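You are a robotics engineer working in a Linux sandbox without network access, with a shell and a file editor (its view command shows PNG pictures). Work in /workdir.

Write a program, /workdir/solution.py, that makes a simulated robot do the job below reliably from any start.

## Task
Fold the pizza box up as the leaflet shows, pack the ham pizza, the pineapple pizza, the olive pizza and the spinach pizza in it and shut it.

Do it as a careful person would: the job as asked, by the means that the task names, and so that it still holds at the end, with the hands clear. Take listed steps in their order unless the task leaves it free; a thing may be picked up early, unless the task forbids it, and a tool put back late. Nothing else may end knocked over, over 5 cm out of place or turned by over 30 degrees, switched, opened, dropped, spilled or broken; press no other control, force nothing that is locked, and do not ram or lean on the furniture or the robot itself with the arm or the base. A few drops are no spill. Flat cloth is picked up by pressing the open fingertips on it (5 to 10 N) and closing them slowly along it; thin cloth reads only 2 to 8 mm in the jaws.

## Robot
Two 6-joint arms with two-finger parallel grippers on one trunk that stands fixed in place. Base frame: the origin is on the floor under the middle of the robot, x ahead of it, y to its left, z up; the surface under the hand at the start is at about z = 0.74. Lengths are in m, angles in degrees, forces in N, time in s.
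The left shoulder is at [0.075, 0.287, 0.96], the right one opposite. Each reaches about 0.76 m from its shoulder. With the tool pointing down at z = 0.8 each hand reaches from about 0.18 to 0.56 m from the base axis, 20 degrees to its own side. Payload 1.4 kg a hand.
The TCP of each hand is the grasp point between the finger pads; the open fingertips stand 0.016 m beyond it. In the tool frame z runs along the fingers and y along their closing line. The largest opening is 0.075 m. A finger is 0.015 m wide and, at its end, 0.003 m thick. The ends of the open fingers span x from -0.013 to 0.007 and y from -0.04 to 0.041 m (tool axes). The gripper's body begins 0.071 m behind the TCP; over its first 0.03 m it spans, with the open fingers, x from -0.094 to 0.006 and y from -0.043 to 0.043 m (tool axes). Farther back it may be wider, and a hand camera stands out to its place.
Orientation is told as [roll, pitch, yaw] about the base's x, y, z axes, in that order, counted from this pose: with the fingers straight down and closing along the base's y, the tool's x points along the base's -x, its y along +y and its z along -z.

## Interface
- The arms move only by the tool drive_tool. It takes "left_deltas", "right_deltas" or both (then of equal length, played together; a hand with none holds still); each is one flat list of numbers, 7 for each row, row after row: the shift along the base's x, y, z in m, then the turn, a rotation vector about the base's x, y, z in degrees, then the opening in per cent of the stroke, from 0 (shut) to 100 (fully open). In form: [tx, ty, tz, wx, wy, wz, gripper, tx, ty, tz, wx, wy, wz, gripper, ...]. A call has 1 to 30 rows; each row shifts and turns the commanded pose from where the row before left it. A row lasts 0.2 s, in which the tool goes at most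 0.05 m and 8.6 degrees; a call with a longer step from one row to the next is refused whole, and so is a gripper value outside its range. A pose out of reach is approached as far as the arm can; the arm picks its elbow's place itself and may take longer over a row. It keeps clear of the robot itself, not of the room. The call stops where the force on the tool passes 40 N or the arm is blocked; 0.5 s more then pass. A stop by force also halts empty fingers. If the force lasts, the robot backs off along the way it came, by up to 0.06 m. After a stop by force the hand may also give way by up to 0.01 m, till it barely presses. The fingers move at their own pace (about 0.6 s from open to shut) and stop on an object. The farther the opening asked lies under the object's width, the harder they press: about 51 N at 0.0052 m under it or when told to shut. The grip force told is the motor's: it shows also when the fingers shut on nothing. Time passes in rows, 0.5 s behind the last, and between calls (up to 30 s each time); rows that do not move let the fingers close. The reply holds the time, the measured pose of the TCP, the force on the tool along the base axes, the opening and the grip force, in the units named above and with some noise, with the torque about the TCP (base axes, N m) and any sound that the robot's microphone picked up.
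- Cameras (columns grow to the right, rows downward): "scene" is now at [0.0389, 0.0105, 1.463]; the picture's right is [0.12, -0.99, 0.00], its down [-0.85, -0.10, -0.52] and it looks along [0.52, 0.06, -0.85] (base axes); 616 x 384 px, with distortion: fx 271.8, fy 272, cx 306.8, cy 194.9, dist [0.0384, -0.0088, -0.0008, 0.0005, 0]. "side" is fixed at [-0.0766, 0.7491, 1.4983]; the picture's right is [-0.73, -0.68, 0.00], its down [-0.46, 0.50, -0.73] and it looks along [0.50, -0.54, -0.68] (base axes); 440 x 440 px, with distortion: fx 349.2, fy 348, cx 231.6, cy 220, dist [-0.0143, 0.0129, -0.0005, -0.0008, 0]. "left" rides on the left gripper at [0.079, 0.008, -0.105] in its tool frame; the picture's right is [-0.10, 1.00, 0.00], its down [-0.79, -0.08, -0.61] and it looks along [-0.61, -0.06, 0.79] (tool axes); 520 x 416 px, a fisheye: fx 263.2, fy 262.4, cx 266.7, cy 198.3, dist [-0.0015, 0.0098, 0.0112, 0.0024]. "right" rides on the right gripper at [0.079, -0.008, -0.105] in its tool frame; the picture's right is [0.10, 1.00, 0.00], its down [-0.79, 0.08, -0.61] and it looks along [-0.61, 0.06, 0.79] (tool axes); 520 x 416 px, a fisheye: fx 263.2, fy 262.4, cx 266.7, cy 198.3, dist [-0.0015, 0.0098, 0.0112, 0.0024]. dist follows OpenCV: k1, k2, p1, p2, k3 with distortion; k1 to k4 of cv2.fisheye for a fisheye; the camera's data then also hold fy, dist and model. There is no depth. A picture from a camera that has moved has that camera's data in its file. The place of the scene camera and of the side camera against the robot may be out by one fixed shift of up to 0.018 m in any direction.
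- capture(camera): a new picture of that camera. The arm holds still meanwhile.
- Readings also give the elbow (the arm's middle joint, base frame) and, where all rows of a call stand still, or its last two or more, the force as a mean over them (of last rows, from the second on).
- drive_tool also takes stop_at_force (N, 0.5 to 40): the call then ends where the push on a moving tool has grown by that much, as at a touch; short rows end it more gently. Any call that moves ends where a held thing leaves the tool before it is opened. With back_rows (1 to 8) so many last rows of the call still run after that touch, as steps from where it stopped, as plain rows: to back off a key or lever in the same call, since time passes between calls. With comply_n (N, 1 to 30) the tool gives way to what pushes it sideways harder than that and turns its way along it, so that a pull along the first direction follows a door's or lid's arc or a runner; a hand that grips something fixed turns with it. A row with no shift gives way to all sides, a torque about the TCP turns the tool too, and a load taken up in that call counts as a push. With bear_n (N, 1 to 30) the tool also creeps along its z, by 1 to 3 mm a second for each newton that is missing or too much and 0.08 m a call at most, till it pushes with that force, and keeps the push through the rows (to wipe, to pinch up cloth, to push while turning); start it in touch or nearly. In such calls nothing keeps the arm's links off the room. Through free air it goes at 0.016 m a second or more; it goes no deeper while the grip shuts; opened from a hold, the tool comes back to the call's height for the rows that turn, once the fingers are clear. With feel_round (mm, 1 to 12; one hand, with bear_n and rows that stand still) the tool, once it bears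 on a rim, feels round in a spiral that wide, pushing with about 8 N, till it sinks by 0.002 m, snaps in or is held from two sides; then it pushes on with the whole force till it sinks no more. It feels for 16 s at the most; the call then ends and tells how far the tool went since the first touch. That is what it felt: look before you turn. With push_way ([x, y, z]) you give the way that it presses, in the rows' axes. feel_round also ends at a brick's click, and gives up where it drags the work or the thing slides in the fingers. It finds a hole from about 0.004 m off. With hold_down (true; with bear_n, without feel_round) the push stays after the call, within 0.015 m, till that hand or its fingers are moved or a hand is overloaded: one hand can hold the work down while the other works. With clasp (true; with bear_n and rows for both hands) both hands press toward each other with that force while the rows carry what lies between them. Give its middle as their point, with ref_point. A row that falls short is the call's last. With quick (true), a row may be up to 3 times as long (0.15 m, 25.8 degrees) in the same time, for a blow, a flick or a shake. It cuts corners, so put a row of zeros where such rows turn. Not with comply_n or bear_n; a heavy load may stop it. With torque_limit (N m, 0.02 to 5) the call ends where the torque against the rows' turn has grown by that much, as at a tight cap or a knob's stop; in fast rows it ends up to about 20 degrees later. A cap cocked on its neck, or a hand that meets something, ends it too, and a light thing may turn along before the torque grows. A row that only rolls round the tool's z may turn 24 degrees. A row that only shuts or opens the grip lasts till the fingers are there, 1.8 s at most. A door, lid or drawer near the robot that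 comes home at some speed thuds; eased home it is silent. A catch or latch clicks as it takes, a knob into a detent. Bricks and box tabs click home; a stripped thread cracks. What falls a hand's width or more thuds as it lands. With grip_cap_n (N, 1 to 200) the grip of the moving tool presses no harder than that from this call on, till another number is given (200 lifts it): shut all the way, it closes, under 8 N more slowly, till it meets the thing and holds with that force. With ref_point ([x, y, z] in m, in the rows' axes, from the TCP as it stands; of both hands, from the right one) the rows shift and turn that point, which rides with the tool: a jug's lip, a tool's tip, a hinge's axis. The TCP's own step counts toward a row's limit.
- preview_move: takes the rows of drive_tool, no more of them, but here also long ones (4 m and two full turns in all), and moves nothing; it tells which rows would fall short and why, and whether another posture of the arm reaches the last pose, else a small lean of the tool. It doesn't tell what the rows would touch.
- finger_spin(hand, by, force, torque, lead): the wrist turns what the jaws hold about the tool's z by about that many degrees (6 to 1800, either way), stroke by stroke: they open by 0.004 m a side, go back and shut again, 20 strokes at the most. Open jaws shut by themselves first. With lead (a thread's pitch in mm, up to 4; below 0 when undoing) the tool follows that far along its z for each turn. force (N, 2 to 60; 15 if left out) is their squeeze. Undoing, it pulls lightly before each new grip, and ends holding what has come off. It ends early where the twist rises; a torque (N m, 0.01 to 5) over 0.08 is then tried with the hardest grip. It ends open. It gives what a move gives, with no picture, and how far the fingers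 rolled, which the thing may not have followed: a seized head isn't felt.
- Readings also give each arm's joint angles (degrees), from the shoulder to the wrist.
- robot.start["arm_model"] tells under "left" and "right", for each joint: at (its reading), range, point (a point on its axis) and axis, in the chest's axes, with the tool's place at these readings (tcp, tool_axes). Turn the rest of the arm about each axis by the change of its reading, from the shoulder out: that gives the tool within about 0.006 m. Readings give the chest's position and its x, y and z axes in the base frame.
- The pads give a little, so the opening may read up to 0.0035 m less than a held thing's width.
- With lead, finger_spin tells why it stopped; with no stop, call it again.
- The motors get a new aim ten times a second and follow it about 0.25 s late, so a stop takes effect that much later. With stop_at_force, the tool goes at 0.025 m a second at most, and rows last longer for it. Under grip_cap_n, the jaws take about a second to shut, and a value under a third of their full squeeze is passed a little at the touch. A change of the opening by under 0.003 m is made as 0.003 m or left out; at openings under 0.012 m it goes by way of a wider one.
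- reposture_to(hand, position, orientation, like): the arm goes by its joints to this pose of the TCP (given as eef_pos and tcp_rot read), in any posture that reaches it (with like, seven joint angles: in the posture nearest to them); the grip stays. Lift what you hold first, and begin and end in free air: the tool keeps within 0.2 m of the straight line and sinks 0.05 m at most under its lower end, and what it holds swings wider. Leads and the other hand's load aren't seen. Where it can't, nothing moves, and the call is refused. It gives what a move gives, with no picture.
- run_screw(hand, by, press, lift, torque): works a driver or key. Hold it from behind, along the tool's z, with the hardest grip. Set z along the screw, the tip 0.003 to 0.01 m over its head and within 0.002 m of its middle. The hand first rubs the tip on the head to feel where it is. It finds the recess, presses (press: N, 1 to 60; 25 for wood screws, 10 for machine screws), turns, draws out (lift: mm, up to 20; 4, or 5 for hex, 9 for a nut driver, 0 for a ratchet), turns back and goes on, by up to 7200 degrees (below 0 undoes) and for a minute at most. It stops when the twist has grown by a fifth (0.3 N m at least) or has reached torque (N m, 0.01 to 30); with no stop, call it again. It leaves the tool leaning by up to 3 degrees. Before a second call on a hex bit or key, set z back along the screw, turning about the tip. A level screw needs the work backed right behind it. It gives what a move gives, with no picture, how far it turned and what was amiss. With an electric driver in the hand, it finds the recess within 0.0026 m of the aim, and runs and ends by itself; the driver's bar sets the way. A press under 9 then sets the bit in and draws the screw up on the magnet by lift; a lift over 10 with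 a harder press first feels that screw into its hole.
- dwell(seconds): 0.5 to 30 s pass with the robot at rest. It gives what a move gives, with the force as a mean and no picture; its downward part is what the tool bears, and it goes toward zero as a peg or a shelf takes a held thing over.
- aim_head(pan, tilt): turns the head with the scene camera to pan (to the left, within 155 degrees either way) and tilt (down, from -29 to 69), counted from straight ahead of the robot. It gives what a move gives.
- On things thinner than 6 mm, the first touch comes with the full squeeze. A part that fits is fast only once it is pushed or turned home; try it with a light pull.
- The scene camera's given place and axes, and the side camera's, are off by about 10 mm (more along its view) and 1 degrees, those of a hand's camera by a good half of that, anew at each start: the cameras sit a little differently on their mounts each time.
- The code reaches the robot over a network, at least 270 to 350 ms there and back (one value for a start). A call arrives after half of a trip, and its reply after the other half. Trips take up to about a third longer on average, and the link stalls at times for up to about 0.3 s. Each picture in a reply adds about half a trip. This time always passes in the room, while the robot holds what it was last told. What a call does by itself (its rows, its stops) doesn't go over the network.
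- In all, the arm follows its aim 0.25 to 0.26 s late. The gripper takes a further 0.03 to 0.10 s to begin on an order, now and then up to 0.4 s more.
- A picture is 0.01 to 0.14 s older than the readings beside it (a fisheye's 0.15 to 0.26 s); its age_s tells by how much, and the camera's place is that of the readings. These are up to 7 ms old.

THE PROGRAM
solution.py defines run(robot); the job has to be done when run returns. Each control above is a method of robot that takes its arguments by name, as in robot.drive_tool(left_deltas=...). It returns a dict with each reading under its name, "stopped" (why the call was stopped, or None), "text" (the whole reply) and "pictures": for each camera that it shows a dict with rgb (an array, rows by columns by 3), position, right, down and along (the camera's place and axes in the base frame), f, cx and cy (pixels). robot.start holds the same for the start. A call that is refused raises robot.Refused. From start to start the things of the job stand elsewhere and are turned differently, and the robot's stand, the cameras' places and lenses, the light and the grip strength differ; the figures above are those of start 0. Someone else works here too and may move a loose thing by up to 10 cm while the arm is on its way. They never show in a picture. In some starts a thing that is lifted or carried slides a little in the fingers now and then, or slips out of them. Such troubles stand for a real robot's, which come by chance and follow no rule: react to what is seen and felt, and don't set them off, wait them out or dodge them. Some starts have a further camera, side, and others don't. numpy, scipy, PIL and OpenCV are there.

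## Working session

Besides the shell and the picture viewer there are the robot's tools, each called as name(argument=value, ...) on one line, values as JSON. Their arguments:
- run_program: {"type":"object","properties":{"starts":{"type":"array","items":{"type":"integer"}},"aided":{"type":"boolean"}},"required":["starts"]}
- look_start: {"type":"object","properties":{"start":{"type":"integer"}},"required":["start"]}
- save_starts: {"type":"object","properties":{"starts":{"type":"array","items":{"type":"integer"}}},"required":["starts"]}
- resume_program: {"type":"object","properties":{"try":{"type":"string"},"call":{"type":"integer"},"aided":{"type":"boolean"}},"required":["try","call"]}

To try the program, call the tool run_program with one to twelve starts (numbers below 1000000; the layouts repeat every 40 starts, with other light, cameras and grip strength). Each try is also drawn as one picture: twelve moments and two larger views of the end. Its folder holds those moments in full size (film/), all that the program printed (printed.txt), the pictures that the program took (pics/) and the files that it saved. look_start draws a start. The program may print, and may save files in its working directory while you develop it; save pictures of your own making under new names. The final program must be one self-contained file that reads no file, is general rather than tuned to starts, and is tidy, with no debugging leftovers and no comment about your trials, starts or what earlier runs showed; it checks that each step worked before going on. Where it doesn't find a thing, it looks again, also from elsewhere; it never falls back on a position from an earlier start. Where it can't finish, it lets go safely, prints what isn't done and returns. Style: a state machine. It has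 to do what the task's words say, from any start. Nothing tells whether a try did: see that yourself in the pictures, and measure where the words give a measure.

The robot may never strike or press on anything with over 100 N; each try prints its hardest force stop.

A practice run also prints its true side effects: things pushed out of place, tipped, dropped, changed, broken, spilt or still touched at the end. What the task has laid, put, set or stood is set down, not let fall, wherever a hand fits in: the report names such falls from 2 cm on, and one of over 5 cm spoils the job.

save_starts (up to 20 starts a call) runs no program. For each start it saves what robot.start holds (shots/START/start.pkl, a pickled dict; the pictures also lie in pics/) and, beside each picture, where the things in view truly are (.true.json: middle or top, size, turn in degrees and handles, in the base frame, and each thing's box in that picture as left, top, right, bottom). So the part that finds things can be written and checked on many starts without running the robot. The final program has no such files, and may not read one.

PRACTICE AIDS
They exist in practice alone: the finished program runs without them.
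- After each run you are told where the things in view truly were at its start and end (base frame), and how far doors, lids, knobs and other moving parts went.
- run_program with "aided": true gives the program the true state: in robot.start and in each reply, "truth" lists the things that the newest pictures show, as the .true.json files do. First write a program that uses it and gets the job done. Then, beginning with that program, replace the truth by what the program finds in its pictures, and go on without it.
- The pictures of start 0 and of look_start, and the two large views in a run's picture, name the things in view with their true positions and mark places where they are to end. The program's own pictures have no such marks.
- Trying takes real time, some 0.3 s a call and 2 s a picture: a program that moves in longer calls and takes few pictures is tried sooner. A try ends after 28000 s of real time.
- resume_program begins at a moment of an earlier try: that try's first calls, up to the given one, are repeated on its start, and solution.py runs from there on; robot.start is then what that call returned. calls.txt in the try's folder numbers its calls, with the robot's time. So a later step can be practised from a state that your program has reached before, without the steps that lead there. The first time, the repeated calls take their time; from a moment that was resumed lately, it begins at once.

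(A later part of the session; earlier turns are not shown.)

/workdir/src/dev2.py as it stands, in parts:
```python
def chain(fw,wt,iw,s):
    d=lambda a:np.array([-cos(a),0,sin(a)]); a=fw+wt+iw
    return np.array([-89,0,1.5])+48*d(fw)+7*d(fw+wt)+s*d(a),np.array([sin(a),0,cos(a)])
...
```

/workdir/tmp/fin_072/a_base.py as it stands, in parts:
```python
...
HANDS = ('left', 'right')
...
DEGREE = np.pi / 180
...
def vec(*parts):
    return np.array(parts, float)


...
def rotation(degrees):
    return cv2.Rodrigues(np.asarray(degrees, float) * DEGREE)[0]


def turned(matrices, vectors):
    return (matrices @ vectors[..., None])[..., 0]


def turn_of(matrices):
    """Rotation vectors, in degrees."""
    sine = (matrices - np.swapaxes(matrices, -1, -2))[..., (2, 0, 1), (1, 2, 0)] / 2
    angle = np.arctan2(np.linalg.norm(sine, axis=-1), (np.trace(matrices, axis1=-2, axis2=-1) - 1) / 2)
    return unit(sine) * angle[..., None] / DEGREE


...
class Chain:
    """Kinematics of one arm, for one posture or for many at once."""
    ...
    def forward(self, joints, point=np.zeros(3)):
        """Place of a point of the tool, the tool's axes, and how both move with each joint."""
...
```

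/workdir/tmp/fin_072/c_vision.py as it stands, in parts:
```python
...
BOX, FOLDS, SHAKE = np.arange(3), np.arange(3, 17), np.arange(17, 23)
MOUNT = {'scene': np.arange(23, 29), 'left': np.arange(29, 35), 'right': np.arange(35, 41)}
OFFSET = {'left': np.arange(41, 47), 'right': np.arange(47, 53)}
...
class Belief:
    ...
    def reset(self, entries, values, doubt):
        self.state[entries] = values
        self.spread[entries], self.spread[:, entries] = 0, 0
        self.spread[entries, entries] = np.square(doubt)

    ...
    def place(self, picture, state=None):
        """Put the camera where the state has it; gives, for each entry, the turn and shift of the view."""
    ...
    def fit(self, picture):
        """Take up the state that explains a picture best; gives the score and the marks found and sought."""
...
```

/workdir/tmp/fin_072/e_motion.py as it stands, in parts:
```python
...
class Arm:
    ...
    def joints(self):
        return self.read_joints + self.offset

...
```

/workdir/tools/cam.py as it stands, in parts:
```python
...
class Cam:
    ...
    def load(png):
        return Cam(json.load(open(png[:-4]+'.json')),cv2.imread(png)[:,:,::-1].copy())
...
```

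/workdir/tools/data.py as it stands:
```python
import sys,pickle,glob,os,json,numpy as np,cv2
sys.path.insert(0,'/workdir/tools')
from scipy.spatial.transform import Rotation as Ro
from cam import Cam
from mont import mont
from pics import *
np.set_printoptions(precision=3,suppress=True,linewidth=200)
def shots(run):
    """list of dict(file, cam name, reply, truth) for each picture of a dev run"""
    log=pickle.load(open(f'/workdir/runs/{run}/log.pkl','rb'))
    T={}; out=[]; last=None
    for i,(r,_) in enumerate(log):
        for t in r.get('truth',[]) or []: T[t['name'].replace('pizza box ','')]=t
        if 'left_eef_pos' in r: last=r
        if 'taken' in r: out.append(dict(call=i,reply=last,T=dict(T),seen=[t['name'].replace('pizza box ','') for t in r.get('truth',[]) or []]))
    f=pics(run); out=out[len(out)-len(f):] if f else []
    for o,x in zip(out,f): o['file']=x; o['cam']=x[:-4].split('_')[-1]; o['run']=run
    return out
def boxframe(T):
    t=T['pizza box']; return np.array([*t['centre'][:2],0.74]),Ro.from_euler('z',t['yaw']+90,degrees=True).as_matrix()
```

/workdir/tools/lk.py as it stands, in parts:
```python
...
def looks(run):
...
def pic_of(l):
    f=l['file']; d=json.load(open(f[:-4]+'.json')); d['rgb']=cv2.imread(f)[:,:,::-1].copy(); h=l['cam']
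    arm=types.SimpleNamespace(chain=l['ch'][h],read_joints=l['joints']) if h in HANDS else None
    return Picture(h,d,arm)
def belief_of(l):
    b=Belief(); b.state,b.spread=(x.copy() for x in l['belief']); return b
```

```bash
cd /workdir && cat src/dev3.py; ls exp3.py 2>/dev/null; ls tools
```

```text
# ================================================================ DEV ONLY
import pickle, glob, time, traceback
np.set_printoptions(precision=1, suppress=True, linewidth=200)
TN = {'left lid wing': 'left wing', 'right lid wing': 'right wing', 'lid flap': 'flap'}
AB = {n: {'lid': 'lid', 'flap': 'flap'}.get(n, ''.join(w[0] for w in n.split())) for n in NAMES}
fi = lambda v: ' '.join('%d' % round(x) for x in v)

class Tap:
    def __init__(s, robot, job): s.r, s.job, s.n, s.start, s.Refused = robot, job, 0, robot.start, robot.Refused
    def __getattr__(s, name):
        def call(**k):
            s.n += 1; r = getattr(s.r, name)(**k); s.job.see(r); return r
        return call

class Dev(Job):
    def __init__(s, robot):
        s.joints = []; s.T, s.shown, s.f, s.cks, s.looks, s.clock = {}, None, open('dev.txt', 'w'), [], [], 0
        tap = Tap(robot, s); ck = None
        if 'arm_model' not in robot.start or robot.start['clock'] > 0:
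            st = robot.start; key = np.r_[st['clock'] * 20, st['left_joint angles'], st['right_joint angles']]
            all_ = [c for f in sorted(glob.glob('/workdir/runs/*/ck.pkl')) for c in pickle.load(open(f, 'rb'))]
            ck = min(all_, key=lambda c: np.abs(c['key'] - key).sum()); print('resume', ck['state'], ck['n'], np.abs(ck['key'] - key).sum().round(1))
            tap.start = {**ck['start'], **{k: v for k, v in st.items() if k != 'arm_model'}}; tap.n = ck['n']
        super().__init__(tap)
        s.start = {k: v for k, v in tap.start.items() if k != 'pictures'}
        if ck:
            s.belief.state, s.belief.spread = ck['belief']; s.T = ck['T']; s.state = State[ck['state']]
            s.__dict__.update(ck['job'])
            for h, a in s.arms.items():
                a.__dict__.update(ck['arms'][h]); a.want = Pose(**a.want)
        s.see(robot.start)
    def see(s, r):
        for t in r.get('truth', []) or []:
            n = t['name'].replace('pizza box ', ''); s.T[TN.get(n, n)] = t
        if 'left_eef_pos' in r: s.last = r; s.clock = r['clock']
    def truth(s):
        t = s.T.get('pizza box')
        if not t: return s.belief.state[:17].copy()
        return np.r_[1000 * np.array(t['centre'][:2]), (t['yaw'] + 270) % 360 - 180, [s.T[n]['now'] if n in s.T else 0 for n in NAMES[1:]]]
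    def log(s, *a): print(s.robot.n, *a, file=s.f, flush=True)
    def angtxt(s, v, old=None): return ' '.join('%s=%d' % (AB[n], round(a)) for k, (n, a) in enumerate(zip(NAMES[1:], v[3:])) if abs(a - (0 if old is None else old[3 + k])) > 1.6)
    def send(s, arm, rows, cap):
        n = s.clicks; stop, short = super().send(arm, rows, cap)
        s.extra = (stop[:90] if stop else '') + ' CLICK' * (s.clicks - n) + (' '.join(l[-110:] for l in s.last['text'].splitlines() if 'short by' in l))
        if s.extra: s.log('!!', s.extra)
        return stop, short
    def show(s, tag, arm):
        tr = s.truth(); o, A = table_frame(*tr[:3]); r = s.last; h = arm.name
        if s.shown is None: s.shown = np.zeros(17)
        ch = s.angtxt(tr, s.shown); box = fi(tr[:3]) if np.abs(tr[:3] - s.shown[:3]).max() > 1.5 else ''
        m = np.abs(tr - s.shown) > 1.6; m[:3] = bool(box); s.shown[m] = tr[m]
        s.log(tag, '%s[%s] e[%s] F[%s] w%.0f/%.0f |' % (h[0].upper(), fi((arm.place() - o) @ A), fi((arm.place() - arm.want.place) @ A), fi(-np.array(r[h + '_wrist_force']) @ A), arm.width, r[h + '_grasp_force']), box, ch)
    def do(s, arm, poses, frame=None):
        frame = frame or s.belief.frame()
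        for _, g in groupby(poses, lambda p: p.cap):
            g = list(g); cut = [k + 1 for k, p in enumerate(g[:-1]) if p.hold >= SPLIT]
            for a, b in zip([0] + cut, cut + [len(g)]):
                super().do(arm, g[a:b], frame); s.show('do', arm)
    def travel(s, arm, pose, frame=None):
        super().travel(arm, pose, frame); s.show('go', arm)
    def picture(s, arm=None, view=None, frame=None):
        p = super().picture(arm, view, frame); p.n = s.robot.n; p.truth = s.truth(); return p
    def study(s, pictures, panel=None, angles=(), moved=4):
        picture = pictures[-1]
        s.looks.append(dict(pics=[dict(n=p.n, cam=p.name, joints=p.joints) for p in pictures], n=picture.n, belief=(s.belief.state.copy(), s.belief.spread.copy()), panel=panel, angles=list(angles), moved=moved, truth=picture.truth))
        t = time.process_time(); fit = super().study(pictures, panel, angles, moved); t = time.process_time() - t
        e = s.belief.state[:17] - picture.truth
        s.log('SEE', picture.n, picture.name, panel or '', 'FAIL' if not fit else 'sh %.2f' % fit.share() + (' %.2f a=%d' % (fit.share(panel), s.belief[panel]) if panel else ''), 'err', e[:3], ' '.join('%s%+d' % (AB[n], round(x)) for n, x in zip(NAMES[1:], e[3:]) if abs(x) > 3), '%.1fs' % t)
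        return fit
    def level(s, flap):
        r = super().level(flap); s.log('LEVEL %.1f %.2f' % (r, 0.5 - s.left.moment @ s.belief.frame()[1] @ np.cross(UP, flap.out) / (flap.force * s.left.width))); return r
    def drive(s, arm, aims, cap):
        super().drive(arm, aims, cap)
        s.joints.append(dict(n=s.robot.n, h=arm.name, wanted=arm.wanted.copy(), trim=arm.trim.copy(), lead=arm.lead.copy(), read=arm.read_joints.copy(), sent=arm.chain.inverse(*arm.sent, arm.wanted)[0], push=arm.want.push.copy(), z=arm.want.place[2] - TABLE, rows=len(aims)))
    def calibrate(s, arm):
        super().calibrate(arm); s.log('offset', arm.name, arm.offset, s.belief.state[MOUNT[arm.name]])
    def checkpoint(s):
        s.robot.dwell(seconds=0.5); r = s.last
        s.cks.append(dict(key=np.r_[r['clock'] * 20, r['left_joint angles'], r['right_joint angles']], n=s.robot.n, state=s.state.name, start=s.start, T=dict(s.T),
            belief=(s.belief.state.copy(), s.belief.spread.copy()), job={k: pickle.loads(pickle.dumps(getattr(s, k))) for k in KEEP},
            arms={h: {**{k: np.copy(getattr(a, k)) for k in ('wanted', 'lead', 'trim')}, 'sent': a.sent, 'last_aim': getattr(a, 'last_aim', None), 'want': dict(a.want.__dict__)} for h, a in s.arms.items()}))
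        s.save(); s.log('CHECKPOINT', s.state.name)
    def save(s):
        pickle.dump(s.joints, open('joints.pkl', 'wb')); pickle.dump(s.cks, open('ck.pkl', 'wb')); pickle.dump((s.start, s.looks), open('looks.pkl', 'wb'))
    def arrange(s, ways, later=()):
        s.checkpoint(); w = super().arrange(ways, later)
        s.log('ARRANGE', type(w).__name__, getattr(w, 'panel', ''), [w is x for x in ways].index(True), 'room %d' % s.room(w.needs())[0]); return w
    def carry(s, placing, grip):
        s.log('CARRY', placing, grip.place); super().carry(placing, grip)
    def step(s):
        old = s.state
        try: super().step()
        except Exception:
            tb = traceback.format_exc(); print('CRASH', tb[-400:]); s.log('CRASH', tb); s.setbacks[s.state] += 1; s.free_hands()
        tr = s.truth()
        if old is not s.state:
            line = '%s %ds [%s] %s' % (old.name, s.clock, fi(tr[:3]), s.angtxt(tr, getattr(s, 'told', None))); s.told = tr; print(line); s.log('==', line)
        if s.setbacks[s.state] >= MAX_SETBACKS and SKIP and s.state.name != STOP_AFTER:
            s.log('SKIP', s.state.name); print('SKIP', s.state.name); s.belief.reset(np.arange(17), tr, [6, 6, 2] + [2] * 14); s.state = list(State)[list(State).index(s.state) + 1]
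        if old.name == STOP_AFTER and old is not s.state or s.setbacks[s.state] >= MAX_SETBACKS:
            s.checkpoint(); raise SystemExit
    def free_hands(s):
        s.log('SETBACK'); print('  at call', s.robot.n, s.angtxt(s.truth())); super().free_hands()

def run(robot):
    job = Dev(robot)
    try:
        job.run()
    except SystemExit:
        pass
    finally:
        job.save()
SKIP = True
KEEP = ('things', 'board', 'packed')
brief.sh
cal.py
cam.py
data.py
fake.py
flatfit.py
fr.py
fr2.py
fric.py
gapcmd.py
ident.py
jl.py
kin.py
kinfit.py
lay.py
lifts.py
lk.py
lm.py
mont.py
mosaic.py
pics.py
plan.py
pz.py
reach.py
sag.py
show.sh
strokes.py
sub.py
t1.py
t10.py
t11.py
t12.py
t13.py
t14.py
t15.py
t16.py
t17.py
t2.py
t20.py
t21.py
t3.py
t4.py
t5.py
t6.py
t7.py
t8.py
t9.py
tab.py
tips.py
vis.py
```

```bash
cd /workdir && ls runs | tail -16 | tr '\n' ' '; for s in 5 21 37; do echo "== $s"; grep -E '^[A-Z_]+ [0-9]+s' runs/072_start$s/printed.txt | cut -c1-110; done; python3 tools/strokes.py 072 'right wing' 'flap' | cut -c1-220
```

```text
071_start5 071_start7 071_start9 072_start0 072_start13 072_start18 072_start2 072_start21 072_start26 072_start30 072_start33 072_start37 072_start5 072_start7 072_start9 073_start0 == 5
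SURVEY 41s [323 174 -9] 
SIDES 402s [354 189 -29] ls=85 rs=86 lfe=-6 rfe=-5 lbe=-6 rbe=-6
SECOND_HAND 435s [354 189 -29] 
EARS 861s [453 114 -12] lfe=86 rfe=82 lbe=95 rbe=94
INNER_WALL 1047s [463 120 11] ls=84 lfe=79 iw=88
FRONT_WALL 1135s [433 116 10] rs=84 lfe=84 fw=27
LOCK 1219s [427 117 8] ls=89 rs=89 lfe=90 rfe=90 fw=90 wt=82 iw=97
LID_EDGES 1914s [142 130 19] lw=100 rw=87 flap=76
== 21
SURVEY 43s [322 116 -8] 
SIDES 576s [350 170 -6] ls=84 rs=86 lfe=-4 rfe=-6 lbe=-5 rbe=-6
SECOND_HAND 625s [337 141 -19] 
EARS 975s [433 136 -1] lfe=85 rfe=83 lbe=95 rbe=93
INNER_WALL 1170s [452 130 13] ls=82 lfe=81 wt=4 iw=93
FRONT_WALL 1319s [451 131 13] rs=82 lfe=85 fw=33
LOCK 1405s [439 124 12] ls=89 rs=89 lfe=90 rfe=90 fw=90 wt=81 iw=98
LID_EDGES 2019s [145 140 16] wt=79 iw=100 lw=101 rw=82 flap=95
== 37
SURVEY 46s [376 83 -9] 
SIDES 502s [331 128 -11] ls=85 rs=86 lfe=-6 rfe=-4 lbe=-7 rbe=-5
SECOND_HAND 553s [315 104 -11] 
EARS 921s [463 37 -9] lfe=85 rfe=83 lbe=96 rbe=92
INNER_WALL 1141s [438 87 10] lfe=82 wt=4 iw=93
FRONT_WALL 1255s [430 88 9] ls=84 lfe=83 fw=26
LOCK 1424s [416 98 5] ls=89 rs=89 lfe=90 rfe=90 fw=89 wt=83 iw=96
PACK 2192s [322 88 0] lw=82 rw=3
 0 right w 0 14 31 (10)43 78 94
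 0 flap    0 13
 2 right w 0 16 31 33 (7)33 34 (7)35 (8)36 (8)42
 5 right w 1[6] 1[7] 1[7] 1 16 32 (8)35[46] (8)42 (7)78 78 96
 5 flap    0 12 (14)24 (17)28 (23)36 76
 7 right w 0 (7)15 32[25] (8)42 90
 7 flap    0 1 10
 9 right w 0[6] 0[8] 0[6] 0 15 (10)25[19] (9)29[19] (7)33 (12)47 100
 9 flap    1 1 0 0 8 9 9 10 11
13 right w 1 15 32 (11)33 (12)36 (12)42 (9)78 84 90
18 right w 0 14 31 (9)35 (9)42 79 93
18 flap    0 0 14
21 right w 0 14 29 (9)33 (12)35 (16)50 89
21 flap    0 13 (12)22 (11)26 (12)30 51 95
26 right w 0 18 35 (9)42 94
26 flap    1 14
30 right w 0 15 32 (10)40 (9)78 98
30 flap    0 17 32
33 right w 0 16 40 78 96
33 flap    1 9
37 right w 0 0 3 3 3 3 3 3 3
```

```bash
cd /workdir && cat tools/lk.py tools/t21.py tools/show.sh tools/sag.py; ls start0/pics
```

```text
import sys; sys.path.insert(0,'/workdir/tools')
from vis import *
np.set_printoptions(precision=1,suppress=True,linewidth=200)
def looks(run):
    st,L=pickle.load(open(f'/workdir/runs/{run}/looks.pkl','rb'))
    ch={h:Chain(st['arm_model'][h],np.array(st['chest position'])) for h in HANDS}
    files=[f for f in sorted(glob.glob(f'/workdir/runs/{run}/pics/*.png'),key=lambda f:int(os.path.basename(f).split('_')[0])) if not os.path.basename(f).startswith('000')]
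    caps=[int(l.split()[0]) for l in open(f'/workdir/runs/{run}/calls.txt') if 'capture' in l]
    F=dict(zip(caps[::-1],files[::-1]))
    for l in L:
        l['run']=run
        for p in l['pics']: p['file']=F.get(p['n']); p['ch']=ch
    return L
def pic_of(l):
    f=l['file']; d=json.load(open(f[:-4]+'.json')); d['rgb']=cv2.imread(f)[:,:,::-1].copy(); h=l['cam']
    arm=types.SimpleNamespace(chain=l['ch'][h],read_joints=l['joints']) if h in HANDS else None
    return Picture(h,d,arm)
def belief_of(l):
    b=Belief(); b.state,b.spread=(x.copy() for x in l['belief']); return b
from lk import *
ims=[]
for a in sys.argv[1:]:
    r,n=a.split(':'); l=[l for l in looks(r) if l['n']==int(n)][0]; pics=[pic_of(p) for p in l['pics']]; tr=l['truth']; print([p['file'][-12:] for p in l['pics']])
    b=belief_of(l); b.reset(FOLDS,tr[3:],.1); b.loosen(BOX,(4,4,1.3)); f=b.explain(pics,{}); print(f.state[:3]-tr[:3],f.found.round(1),f.sought.round(1))
    for p in pics: ims.append(draw(b,p,f.state,2.2)[:520,60:760])
cv2.imwrite('tmp/m.png',np.vstack([np.hstack(ims[i:i+2]) for i in range(0,len(ims),2)]))
#!/bin/bash
# show.sh RUN FROM TO [go]
awk -v a=$2 -v b=$3 '$1>=a && $1<=b' /workdir/runs/$1/dev.txt | if [ -z "$4" ]; then grep -v " go "; else cat; fi | sed 's/SEE [0-9]*/SEE/; s/ [0-9.]*s$//; s/  */ /g; s/(the readings.*//; s/the force on the tool passed its limit at//' | cut -c1-120
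from vis import *
out={}
for run in CAL:
    log=pickle.load(open(f'/workdir/runs/{run}/log.pkl','rb')); ch=chains(run)
    for h in HANDS:
        rows=[]
        for i in range(1,len(log)-1):
            r,st=log[i]
            if 'taken' not in log[i+1][0] or 'left_eef_pos' not in r or r['stopped']: continue
            if np.allclose(st[h]['q_want'],log[i-1][1][h]['q_want']) and np.allclose(st[h]['q_want'],log[max(i-2,0)][1][h]['q_want']): continue
            tool=Rotation.from_euler('xyz',r[h+'_tcp_rot'],degrees=True).as_matrix()@DOWN
            q=ch[h].inverse(1000*np.array(r[h+'_eef_pos']),tool,np.array(r[h+'_joint angles'])[JOINTS])[0]
            qa=ch[h].inverse(1000*st[h]['aim'][0],st[h]['aim'][1],q)[0]
            p,_,J=ch[h].forward(q,vec(-44,0,-120)); pw,_,Jw=ch[h].forward(np.degrees(st[h]['q_want']),vec(0,0,16))
            tip=ch[h].forward(q,vec(0,0,16))[0]
            if np.abs(q-qa).max()>4: continue
            rows.append(np.r_[q-qa,st[h]['lead'],J[2]/DEGREE/1000,tip-pw,q])
        out[run,h]=np.array(rows)
for h in HANDS:
    for run in CAL:
        R=out[run,h]; txt=''
        for j in range(6):
            A=np.c_[np.ones(len(R)),-R[:,6+j]]; c=np.linalg.lstsq(A,R[:,j],rcond=None)[0]
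            txt+=' | %5.2f %4.2f %4.2f'%(*c,np.std(R[:,j]-A@c))
        print(run[9:].rjust(2),h[0],len(R),txt,'tip',R[:,18:21].mean(0).round(1),R[:,18:21].std(0).round(1))
R=np.vstack(list(out.values()))
for j in range(6):
    A=np.c_[np.ones(len(R)),-R[:,6+j],R[:,12+j]]; c=np.linalg.lstsq(A,R[:,j],rcond=None)[0]; print(j,c.round(2),np.std(R[:,j]-A@c).round(2),R[:,12+j].mean().round(2),R[:,12+j].std().round(2))
000_left.json
000_left.png
000_right.json
000_right.png
000_scene.json
000_scene.png
000_side.json
000_side.png
```

```bash
cd /workdir && for s in 5 21 37 9; do r=runs/072_start$s; echo "$s calls $(wc -l < $r/calls.txt) caps $(grep -c capture $r/calls.txt) studyCPU $(grep SEE $r/dev.txt | grep -oE '[0-9.]+s$' | tr -d s | paste -sd+ | bc) arrange $(grep -c ARRANGE $r/dev.txt) carry $(grep -c CARRY $r/dev.txt)"; done; sed -n 25,100p runs/072_start5/calls.txt | cut -c1-70 | paste - - | column -t | cut -c1-200; tail -3 runs/072_start5/calls.txt | cut -c1-100
```

```text
5 calls 911 caps 151 studyCPU  arrange 16 carry 12
21 calls 975 caps 162 studyCPU  arrange 15 carry 9
37 calls 1033 caps 171 studyCPU  arrange 21 carry 10
9 calls 1186 caps 197 studyCPU  arrange 25 carry 8
909 2027.2 s drive_tool
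910 2033.1 s drive_tool
911 2034.4 s dwellbash: bc: command not found
bash: bc: command not found
bash: bc: command not found
bash: bc: command not found
bash: column: command not found
```

View /workdir/start0/pics/000_side.png

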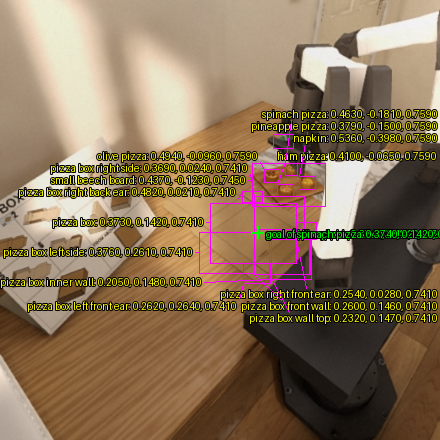

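```bash
cd /workdir && cat > tools/tm.py <<'E'
import sys,re,collections
for r in sys.argv[1:]:
    C={int(l.split()[0]):(float(l.split()[1]),l.split()[3]) for l in open(f'/workdir/runs/{r}/calls.txt') if l[0].isdigit() or l.strip()[0].isdigit()}
    T=collections.Counter(); N=collections.Counter(); last=0; cpu=0
    for l in open(f'/workdir/runs/{r}/dev.txt'):
        p=l.split()
        if not p or not p[0].isdigit(): continue
        n=int(p[0])
        if p[1]=='SEE': cpu+=float(p[-1][:-1])
        if n in C and n>last:
            T[p[1]]+=C[n][0]-(C[last][0] if last else 0); N[p[1]]+=1; last=n
    print(r,'cpu %d'%cpu,{k:(int(v),N[k]) for k,v in T.items()})
E
python3 tools/tm.py 072_start5 072_start21 072_start37; sed -n 25,75p runs/072_start5/calls.txt | awk '{printf "%s:%s%s ", $1,$2,substr($4,1,1)}'; echo; tools/show.sh 072_start5 25 75 go
python3 - <<'E'
import json,numpy as np,cv2
d=json.load(open('/workdir/start0/pics/000_side.json'))
A=np.array([d['right'],d['down'],d['along']]).T
for px in [(190,438),(222,385),(250,335)]:
    v=A@np.array([(px[0]-d['cx'])/d['f'],(px[1]-d['cy'])/d['fy'],1]); e=np.array(d['position']); print(px,(e+v*(0.74-e[2])/v[2]).round(3))
im=cv2.imread('/workdir/shots/0/pics/000_side.png') if True else None
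import glob; f=glob.glob('/workdir/shots/*/pics/*side.png')[:3]; print(f)
cv2.imwrite('/workdir/tmp/m.png',np.hstack([cv2.imread(x) for x in f]))
E
```

```text
072_start5 cpu 201 {'go': (807, 222), 'SEE': (122, 82), 'CHECKPOINT': (88, 22), 'do': (962, 316), '!!': (53, 9)}
072_start21 cpu 223 {'go': (843, 235), 'SEE': (128, 85), 'CHECKPOINT': (89, 21), 'do': (1030, 348), '!!': (40, 9)}
072_start37 cpu 229 {'go': (925, 253), 'SEE': (154, 98), 'CHECKPOINT': (78, 23), 'do': (1113, 366), '!!': (27, 8)}
25:47.9d 26:48.9d 27:49.2c 28:51.0d 29:52.1d 30:52.4c 31:54.1d 32:55.7d 33:56.9d 34:58.1d 35:60.1d 36:64.2d 37:66.5d 38:69.5d 39:70.9a 40:72.2d 41:72.6c 42:76.9d 43:80.0d 44:81.0d 45:81.4c 46:83.2d 47:84.3d 48:84.6c 49:91.5d 50:93.1d 51:94.4d 52:96.7d 53:101.3d 54:104.3d 55:106.2d 56:107.2d 57:107.5c 58:109.3d 59:110.4d 60:110.7c 61:114.7d 62:116.4d 63:117.8d 64:120.2d 65:122.7d 66:124.7d 67:131.5d 68:139.0d 69:140.4d 70:144.2d 71:146.1d 72:147.1d 73:147.5c 74:149.4d 75:150.4d 
25 go L[-12 28 95] e[0 1 0] F[6 -2 0] w75/0 | 
28 go L[-14 108 95] e[-3 1 0] F[-6 0 0] w75/0 | 
30 SEE left left side sh 0.94 0.99 a=-1 err [-4.7 -4.7 -0.9] 
31 go L[-20 76 58] e[-7 -2 -3] F[0 2 -2] w75/0 | 
32 do L[-17 75 19] e[-4 -2 -2] F[-2 1 -2] w75/0 | 
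33 do L[-13 79 9] e[-1 1 1] F[5 2 -1] w75/0 | 
34 do L[-11 99 2] e[2 4 2] F[-1 -1 -6] w75/0 | 
35 do L[-10 99 1] e[2 4 -1] F[-2 -4 -15] w75/0 | 
35 LEVEL 2.4 0.39
36 !! stopped in row 12 (left hand):  40 N (the reading
36 SETBACK
37 do L[1 82 99] e[12 -4 -4] F[1 -1 2] w68/0 | 324 170 -9 ls=13
38 go L[-125 271 241] e[3 -2 1] F[0 2 4] w75/0 | 
41 SEE scene sh 1.00 err [-5.8 -5.1 -0.5] ls-12 lfe-3
42 CHECKPOINT SIDES
42 ARRANGE Flap left side 0 room 49
43 go L[-16 25 88] e[-2 -1 -7] F[-1 0 -3] w75/0 | 
46 go L[-13 107 91] e[1 1 -4] F[-6 0 1] w75/0 | 
48 SEE left left side sh 0.96 1.00 a=9 err [-4.8 -3.8 -0.4] ls-3
49 go L[-18 70 65] e[-4 -3 -5] F[0 2 -2] w75/0 | 
50 do L[-16 69 27] e[-3 -3 -3] F[-1 0 -2] w75/0 | 
51 do L[-15 73 9] e[-2 0 1] F[1 2 -2] w75/0 | 
52 do L[-12 70 2] e[1 2 -1] F[-1 -4 -11] w75/0 | 
53 do L[-11 69 3] e[2 2 0] F[4 -9 -26] w53/10 | ls=67
54 do L[-2 68 93] e[12 0 3] F[0 1 3] w74/0 | ls=31
55 go L[-13 23 93] e[1 -5 -2] F[5 -1 0] w74/0 | 
58 go L[-10 103 94] e[4 -4 -1] F[-5 0 0] w74/0 | 
60 SEE left left side sh 0.95 1.00 a=31 err [-5.4 -4.9 -0.4] 
61 go L[-14 62 85] e[0 -3 -2] F[0 1 -2] w74/0 | 
62 do L[-15 61 45] e[-1 -4 -2] F[0 2 -3] w74/0 | 
63 do L[-16 66 9] e[-2 1 1] F[-1 1 -2] w74/0 | 
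64 do L[-11 59 2] e[3 -2 -1] F[-3 -3 -12] w74/0 | 
65 do L[-10 61 2] e[4 -1 -1] F[2 -6 -24] w64/8 | ls=53
66 do L[-10 74 3] e[5 3 0] F[2 -10 -24] w49/6 | 324 160 -8 ls=68
69 do L[-11 86 18] e[4 6 15] F[1 -2 -24] w27/17 | 324 150 -8 ls=84
70 do L[-6 89 91] e[10 2 1] F[1 2 3] w73/0 | 324 144 -8 ls=48
71 go L[-18 50 93] e[-1 -3 -2] F[6 -2 0] w73/0 | 
74 go L[-12 129 95] e[3 -3 0] F[-6 0 1] w73/0 | 
(190, 438) [0.119 0.655 0.74 ]
(222, 385) [0.142 0.543 0.74 ]
(250, 335) [0.174 0.416 0.74 ]
['/workdir/shots/3/pics/000_side.png', '/workdir/shots/39/pics/000_side.png', '/workdir/shots/23/pics/000_side.png']
```

View /workdir/tmp/m.png

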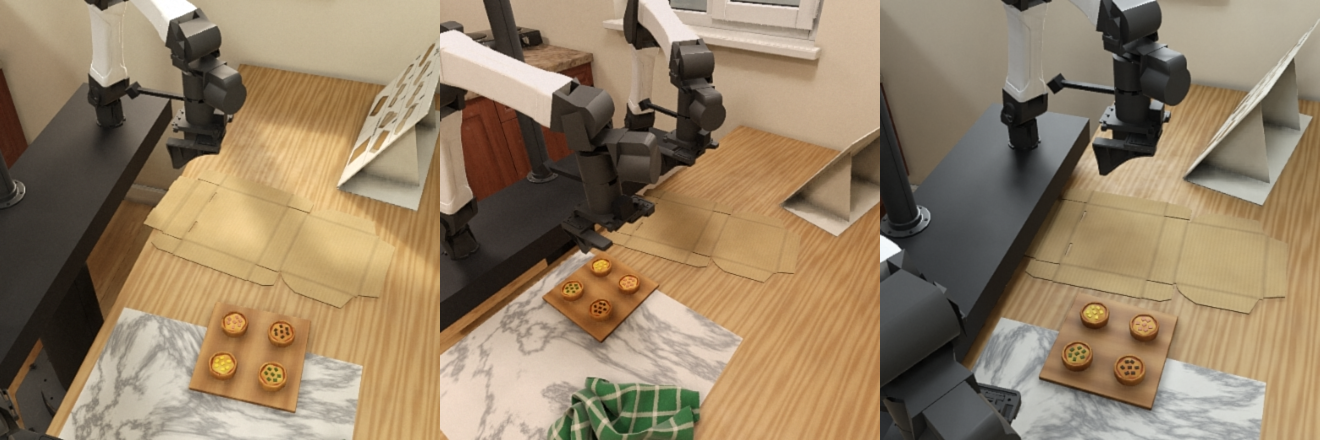

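```bash
cd /workdir && cat tools/vis.py | head -40; cat > tools/campose.py <<'E'
# camera pose of each hand picture against the true box -> tmp/campose_RUN.pkl
from lk import *
def work(run):
    out=[]; JL={j['n']:j for j in pickle.load(open(f'/workdir/runs/{run}/joints.pkl','rb'))}
    for l in looks(run):
        tr=l['truth']
        for p in l['pics']:
            if p['cam']=='scene' or not p['file'] or l['moved']==0 and l is None: continue
            pic=pic_of(p); b=belief_of(l)
            if b.spread[OFFSET[p['cam']][3],OFFSET[p['cam']][3]]>3: continue
            b.spread[:]=0; b.reset(BOX,tr[:3],.01); b.reset(FOLDS,tr[3:],.7); b.reset(SHAKE,0,(6,6,6,1.5,1.5,1.5))
            keep={}
            orig=b.reset
            def hook(e,v,d):
                if e is SHAKE: keep['s']=b.state.copy(); keep['P']=b.spread[np.ix_(SHAKE,SHAKE)].copy()
                orig(e,v,d)
            b.reset=hook
            sc,fo,so=b.fit(pic)
            if 's' not in keep or fo.sum()<.8*so.sum() or so.sum()<10: continue
            b.place(pic,keep['s']); h=p['cam']
            tcp=pic.arm.chain.forward(pic.joints+keep['s'][OFFSET[h]])[0]
            out.append(dict(run=run,n=p['n'],h=h,q=pic.joints,eye=pic.eye.copy(),axes=pic.axes.copy(),P=keep['P'],tcp=tcp,mount=pic.mount,lead=JL.get(p['n']-1,{}).get('lead'),panel=l['panel'],state=keep['s'],ch=None))
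    pickle.dump(out,open(f'/workdir/tmp/campose_{run}.pkl','wb')); return len(out)
if __name__=='__main__':
    from multiprocessing import Pool
    print(Pool(2).map(work,sys.argv[1:]))
E
time python3 tools/campose.py $(ls runs | grep 072_)
```

```text
import sys; sys.path.insert(0,'/workdir/tools')
from data import *
import types
for f in sorted(glob.glob('/workdir/fin/[a-h]_*.py')): exec(compile(open(f).read(),f,'exec'))
TN={'left lid wing':'left wing','right lid wing':'right wing','lid flap':'flap'}
def truth_state(T):
    t=T['pizza box']; T={TN.get(k,k):v for k,v in T.items()}
    return np.r_[1000*np.array(t['centre'][:2]),(t['yaw']+90+180)%360-180,[T[n]['now'] if n in T else 0 for n in NAMES[1:]]]
def chains(run):
    st=pickle.load(open(f'/workdir/runs/{run}/log.pkl','rb'))[0][0]
    return {h:Chain(st['arm_model'][h],np.array(st['chest position'])) for h in HANDS}
def picture(s,ch):
    d=json.load(open(s['file'][:-4]+'.json')); d['rgb']=cv2.imread(s['file'])[:,:,::-1].copy(); h=s['cam']; arm=None
    if h in HANDS:
        r=s['reply']; tool=Rotation.from_euler('xyz',r[h+'_tcp_rot'],degrees=True).as_matrix()@DOWN
        arm=types.SimpleNamespace(chain=ch[h],read_joints=ch[h].inverse(1000*np.array(r[h+'_eef_pos']),tool,np.array(r[h+'_joint angles'])[JOINTS])[0])
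    return Picture(h,d,arm)
def draw(b,pic,state,scale=1.5,gamma=1):
    m=b.measure(pic,state,8); o,A=b.frame(state); t,s,_,_=BLANK.pose(o,A,state[FOLDS]); P,ac,seen,wood,faint=BLANK.marks(t,s,pic.eye)
    im=(pic.rgb[:,:,::-1]*(0.7+0.3*pic.clear[...,None])).astype(np.uint8); im=cv2.resize(im,None,fx=scale,fy=scale,interpolation=cv2.INTER_CUBIC)
    uv=(pic.project(P)+0.5)*scale-0.5
    for i in range(len(P)):
        for k in range(0,8,3):
            if seen[i,k]: cv2.circle(im,tuple(np.int32(np.clip(uv[i,k],-1e3,1e4)*4)),3,(255,0,0) if wood[i] else (0,160,0) if faint[i] else (255,0,255),-1,cv2.LINE_AA,2)
    return im
[119, 113, 137, 116, 149, 110, 194, 150, 153, 142, 136, 180]
real	3m7.094s
user	5m39.265s
sys	0m1.621s
```

```bash
cd /workdir && cat > tools/camfit.py <<'E'
from lk import *
from scipy.optimize import least_squares
runs=sorted(f[12:-4] for f in glob.glob('tmp/campose_*.pkl'))
D={}
for run in runs:
    st,_=pickle.load(open(f'/workdir/runs/{run}/looks.pkl','rb')); R=pickle.load(open(f'tmp/campose_{run}.pkl','rb'))
    for h in HANDS:
        ch=Chain(st['arm_model'][h],np.array(st['chest position'])); r=[x for x in R if x['h']==h and x['lead'] is not None]
        if len(r)<12: continue
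        q=np.array([x['q'] for x in r]); 
        W=np.array([np.linalg.cholesky(np.linalg.inv(x['P']+np.diag([.4,.4,.4,.1,.1,.1])**2)).T for x in r])
        g=ch.forward(q,vec(-30,0,-110))[2][:,2]/DEGREE/1000
        gw=ch.forward(q,vec(-44,0,-200))[2][:,2]/DEGREE/1000
        D[run,h]=dict(ch=ch,q=q,W=W,eye=np.array([x['eye'] for x in r]),axes=np.array([x['axes'] for x in r]),tcp=np.array([x['tcp'] for x in r]),mount=r[0]['mount'],lead=np.array([x['lead'] for x in r]),g=g,gw=gw,panel=[x['panel'] for x in r],x0=np.r_[r[-1]['state'][OFFSET[h]],r[-1]['state'][MOUNT[h]]],n=[x['n'] for x in r])
def resid(d,x,dq):
    tcp,tool,J=d['ch'].forward(d['q']+x[:6]+dq)
    eye=tcp+turned(tool,d['mount'][0]+x[6:9]); axes=tool@rotation(x[9:12])@d['mount'][1]
    w=turn_of(d['axes']@np.swapaxes(axes,1,2))
    t=d['eye']-eye+np.cross(w*DEGREE,tcp-eye)
    return np.c_[t,w],J
def fit(d,feats,prior):
    F=feats(d)   # (n,6,k)
    def f(x):
        r,_=resid(d,x,F@x[12:]); return np.r_[turned(d['W'],r).ravel(),x[:6]/3,x[6:9]/6,x[9:12]/.8,x[12:]/prior]
    s=least_squares(f,np.r_[d['x0'],np.zeros(F.shape[2])],loss='soft_l1',f_scale=2)
    r,J=resid(d,s.x,F@s.x[12:]); return s.x,r,np.median((turned(d['W'],r)**2).sum(1)),J
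def diag(a): return a[:,:,None]*np.eye(6)
MODELS={'const':(lambda d:np.zeros((len(d['q']),6,0)),1),
 'grav':(lambda d:diag(d['g']-d['g'].mean(0)),20),
 'lead':(lambda d:diag(d['lead']),1),
 'signg':(lambda d:diag(np.tanh(d['g']/.01)),1),
 'scale':(lambda d:diag((d['q']-d['q'].mean(0))/30),1),
 'grav+lead':(lambda d:np.concatenate([diag(d['g']-d['g'].mean(0))*20,diag(d['lead'])],2),1),
 'all':(lambda d:np.concatenate([diag(d['g']-d['g'].mean(0))*20,diag(d['lead']),diag(np.tanh(d['g']/.01)),diag((d['q']-d['q'].mean(0))/30)],2),1)}
if __name__=='__main__':
  np.set_printoptions(precision=2)
  for m in sys.argv[1:]:
    res={k:fit(d,*MODELS[m]) for k,d in D.items() if k[1]=='left'}
    print(m,'chi',np.array([v[2] for v in res.values()]).round(1),'std',(1.48*np.median(np.abs(np.vstack([v[1] for v in res.values()])),0)))
    X=np.array([v[0][12:] for v in res.values()]); print('   mean',X.mean(0),'\n   sd',X.std(0))
    if m=='const':
        for p in set(sum((d['panel'] for d in D.values()),[])):
            r=np.vstack([v[1][[x==p for x in D[k]['panel']]] for k,v in res.items()])
            if len(r): print('  ',p,len(r),r.mean(0).round(1),r.std(0).round(1))
E
time python3 tools/camfit.py const grav lead signg scale all
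```

```text
const chi [14.8 52.1 33.7 60.3 23.3 51.9 34.1 70.  24.7 22.1 29.5 57.6] std [1.35 2.3  1.99 0.49 0.41 0.39]
   mean [] 
   sd []
   None 268 [-0.8 -0.2  0.2  0.1 -0.1  0.1] [2.  2.5 1.9 0.4 0.4 0.4]
   right wing 177 [ 0.3 -2.3  0.3  0.8  0.1 -0. ] [1.4 2.1 2.4 0.5 0.4 0.4]
   left back ear 55 [-1.1 -0.2  0.7 -0.1 -0.  -0.1] [1.7 2.1 2.4 0.3 0.4 0.4]
   front wall 174 [-0.1  0.3 -0.9 -0.  -0.2 -0.1] [1.3 2.3 2.  0.5 0.4 0.3]
   left front ear 47 [-0.4 -0.6  0.2  0.1 -0.1  0.1] [1.3 1.7 1.3 0.4 0.3 0.4]
   right side 180 [ 0.2 -0.6 -2.   0.4 -0.6  0.1] [1.3 1.9 1.4 0.4 0.4 0.4]
   left wing 142 [-1.  -0.9  0.8  0.1  0.1  0.1] [1.4 2.6 1.8 0.4 0.3 0.4]
   back wall 21 [-2.   0.5  2.3 -0.2  0.3 -0.2] [1.6 2.8 2.  0.5 0.5 0.5]
   left side 141 [ 0.4 -0.5  0.6 -0.  -0.1  0.2] [1.2 2.2 1.1 0.3 0.3 0.3]
   inner wall 175 [-0.1  0.5 -1.3  0.1 -0.1 -0.1] [1.2 3.9 1.8 0.5 0.3 0.4]
   lid 32 [ 0.5  2.9 -0.1  0.   0.2  0. ] [2.2 4.6 2.9 0.8 0.6 0.5]
   flap 73 [-0.6 -0.   1.  -0.2 -0.3  0.2] [1.7 1.9 2.  0.5 0.5 0.3]
grav chi [13.4 34.7 27.  48.3 22.5 32.  22.9 39.3 22.6 18.8 19.2 39.8] std [1.24 2.25 1.6  0.47 0.38 0.39]
   mean [ -0.     0.05  -0.07 -10.93 -19.83  -7.03] 
   sd [ 0.    5.5   8.06  9.91 14.07 23.57]
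lead chi [14.1 46.9 34.8 55.3 16.8 38.3 30.7 68.5 21.6 17.5 26.7 49.3] std [1.29 2.22 2.   0.49 0.4  0.39]
   mean [-0.11 -0.08 -0.04 -0.05 -0.05 -0.09] 
   sd [0.07 0.07 0.04 0.05 0.08 0.09]
signg chi [14.3 51.1 30.5 61.9 22.4 41.7 25.4 68.1 24.2 20.6 28.9 49.8] std [1.35 2.35 1.72 0.51 0.4  0.39]
   mean [-0.   -0.    0.04 -0.16 -0.25 -0.3 ] 
   sd [0.   0.09 0.2  0.21 0.36 0.57]
scale chi [13.9 30.9 24.8 41.  22.2 24.  20.2 26.1 22.2 18.6 18.3 34.3] std [1.15 1.88 1.69 0.44 0.41 0.42]
   mean [-0.18 -0.39 -0.23 -0.21 -0.15  0.05] 
   sd [0.51 0.5  0.19 0.45 0.27 0.05]
all chi [12.7 25.9 19.8 35.4 14.8 17.7 15.5 20.2 17.3 14.8 14.8 24.6] std [1.1  1.67 1.47 0.44 0.37 0.4 ]
   mean [ 0.    0.08 -0.03 -0.96  0.23 -0.09 -0.08 -0.05 -0.02 -0.05 -0.06 -0.1  -0.   -0.02  0.03  0.11 -0.35 -0.05 -0.12  0.3   0.15  0.45  0.34  0.05] 
   sd [0.   0.36 0.58 0.85 0.86 0.11 0.04 0.03 0.03 0.05 0.04 0.08 0.   0.17 0.19 0.18 0.37 0.45 0.51 0.88 0.27 0.51 0.46 0.06]
real	0m10.436s
user	0m19.753s
sys	0m0.100s
```

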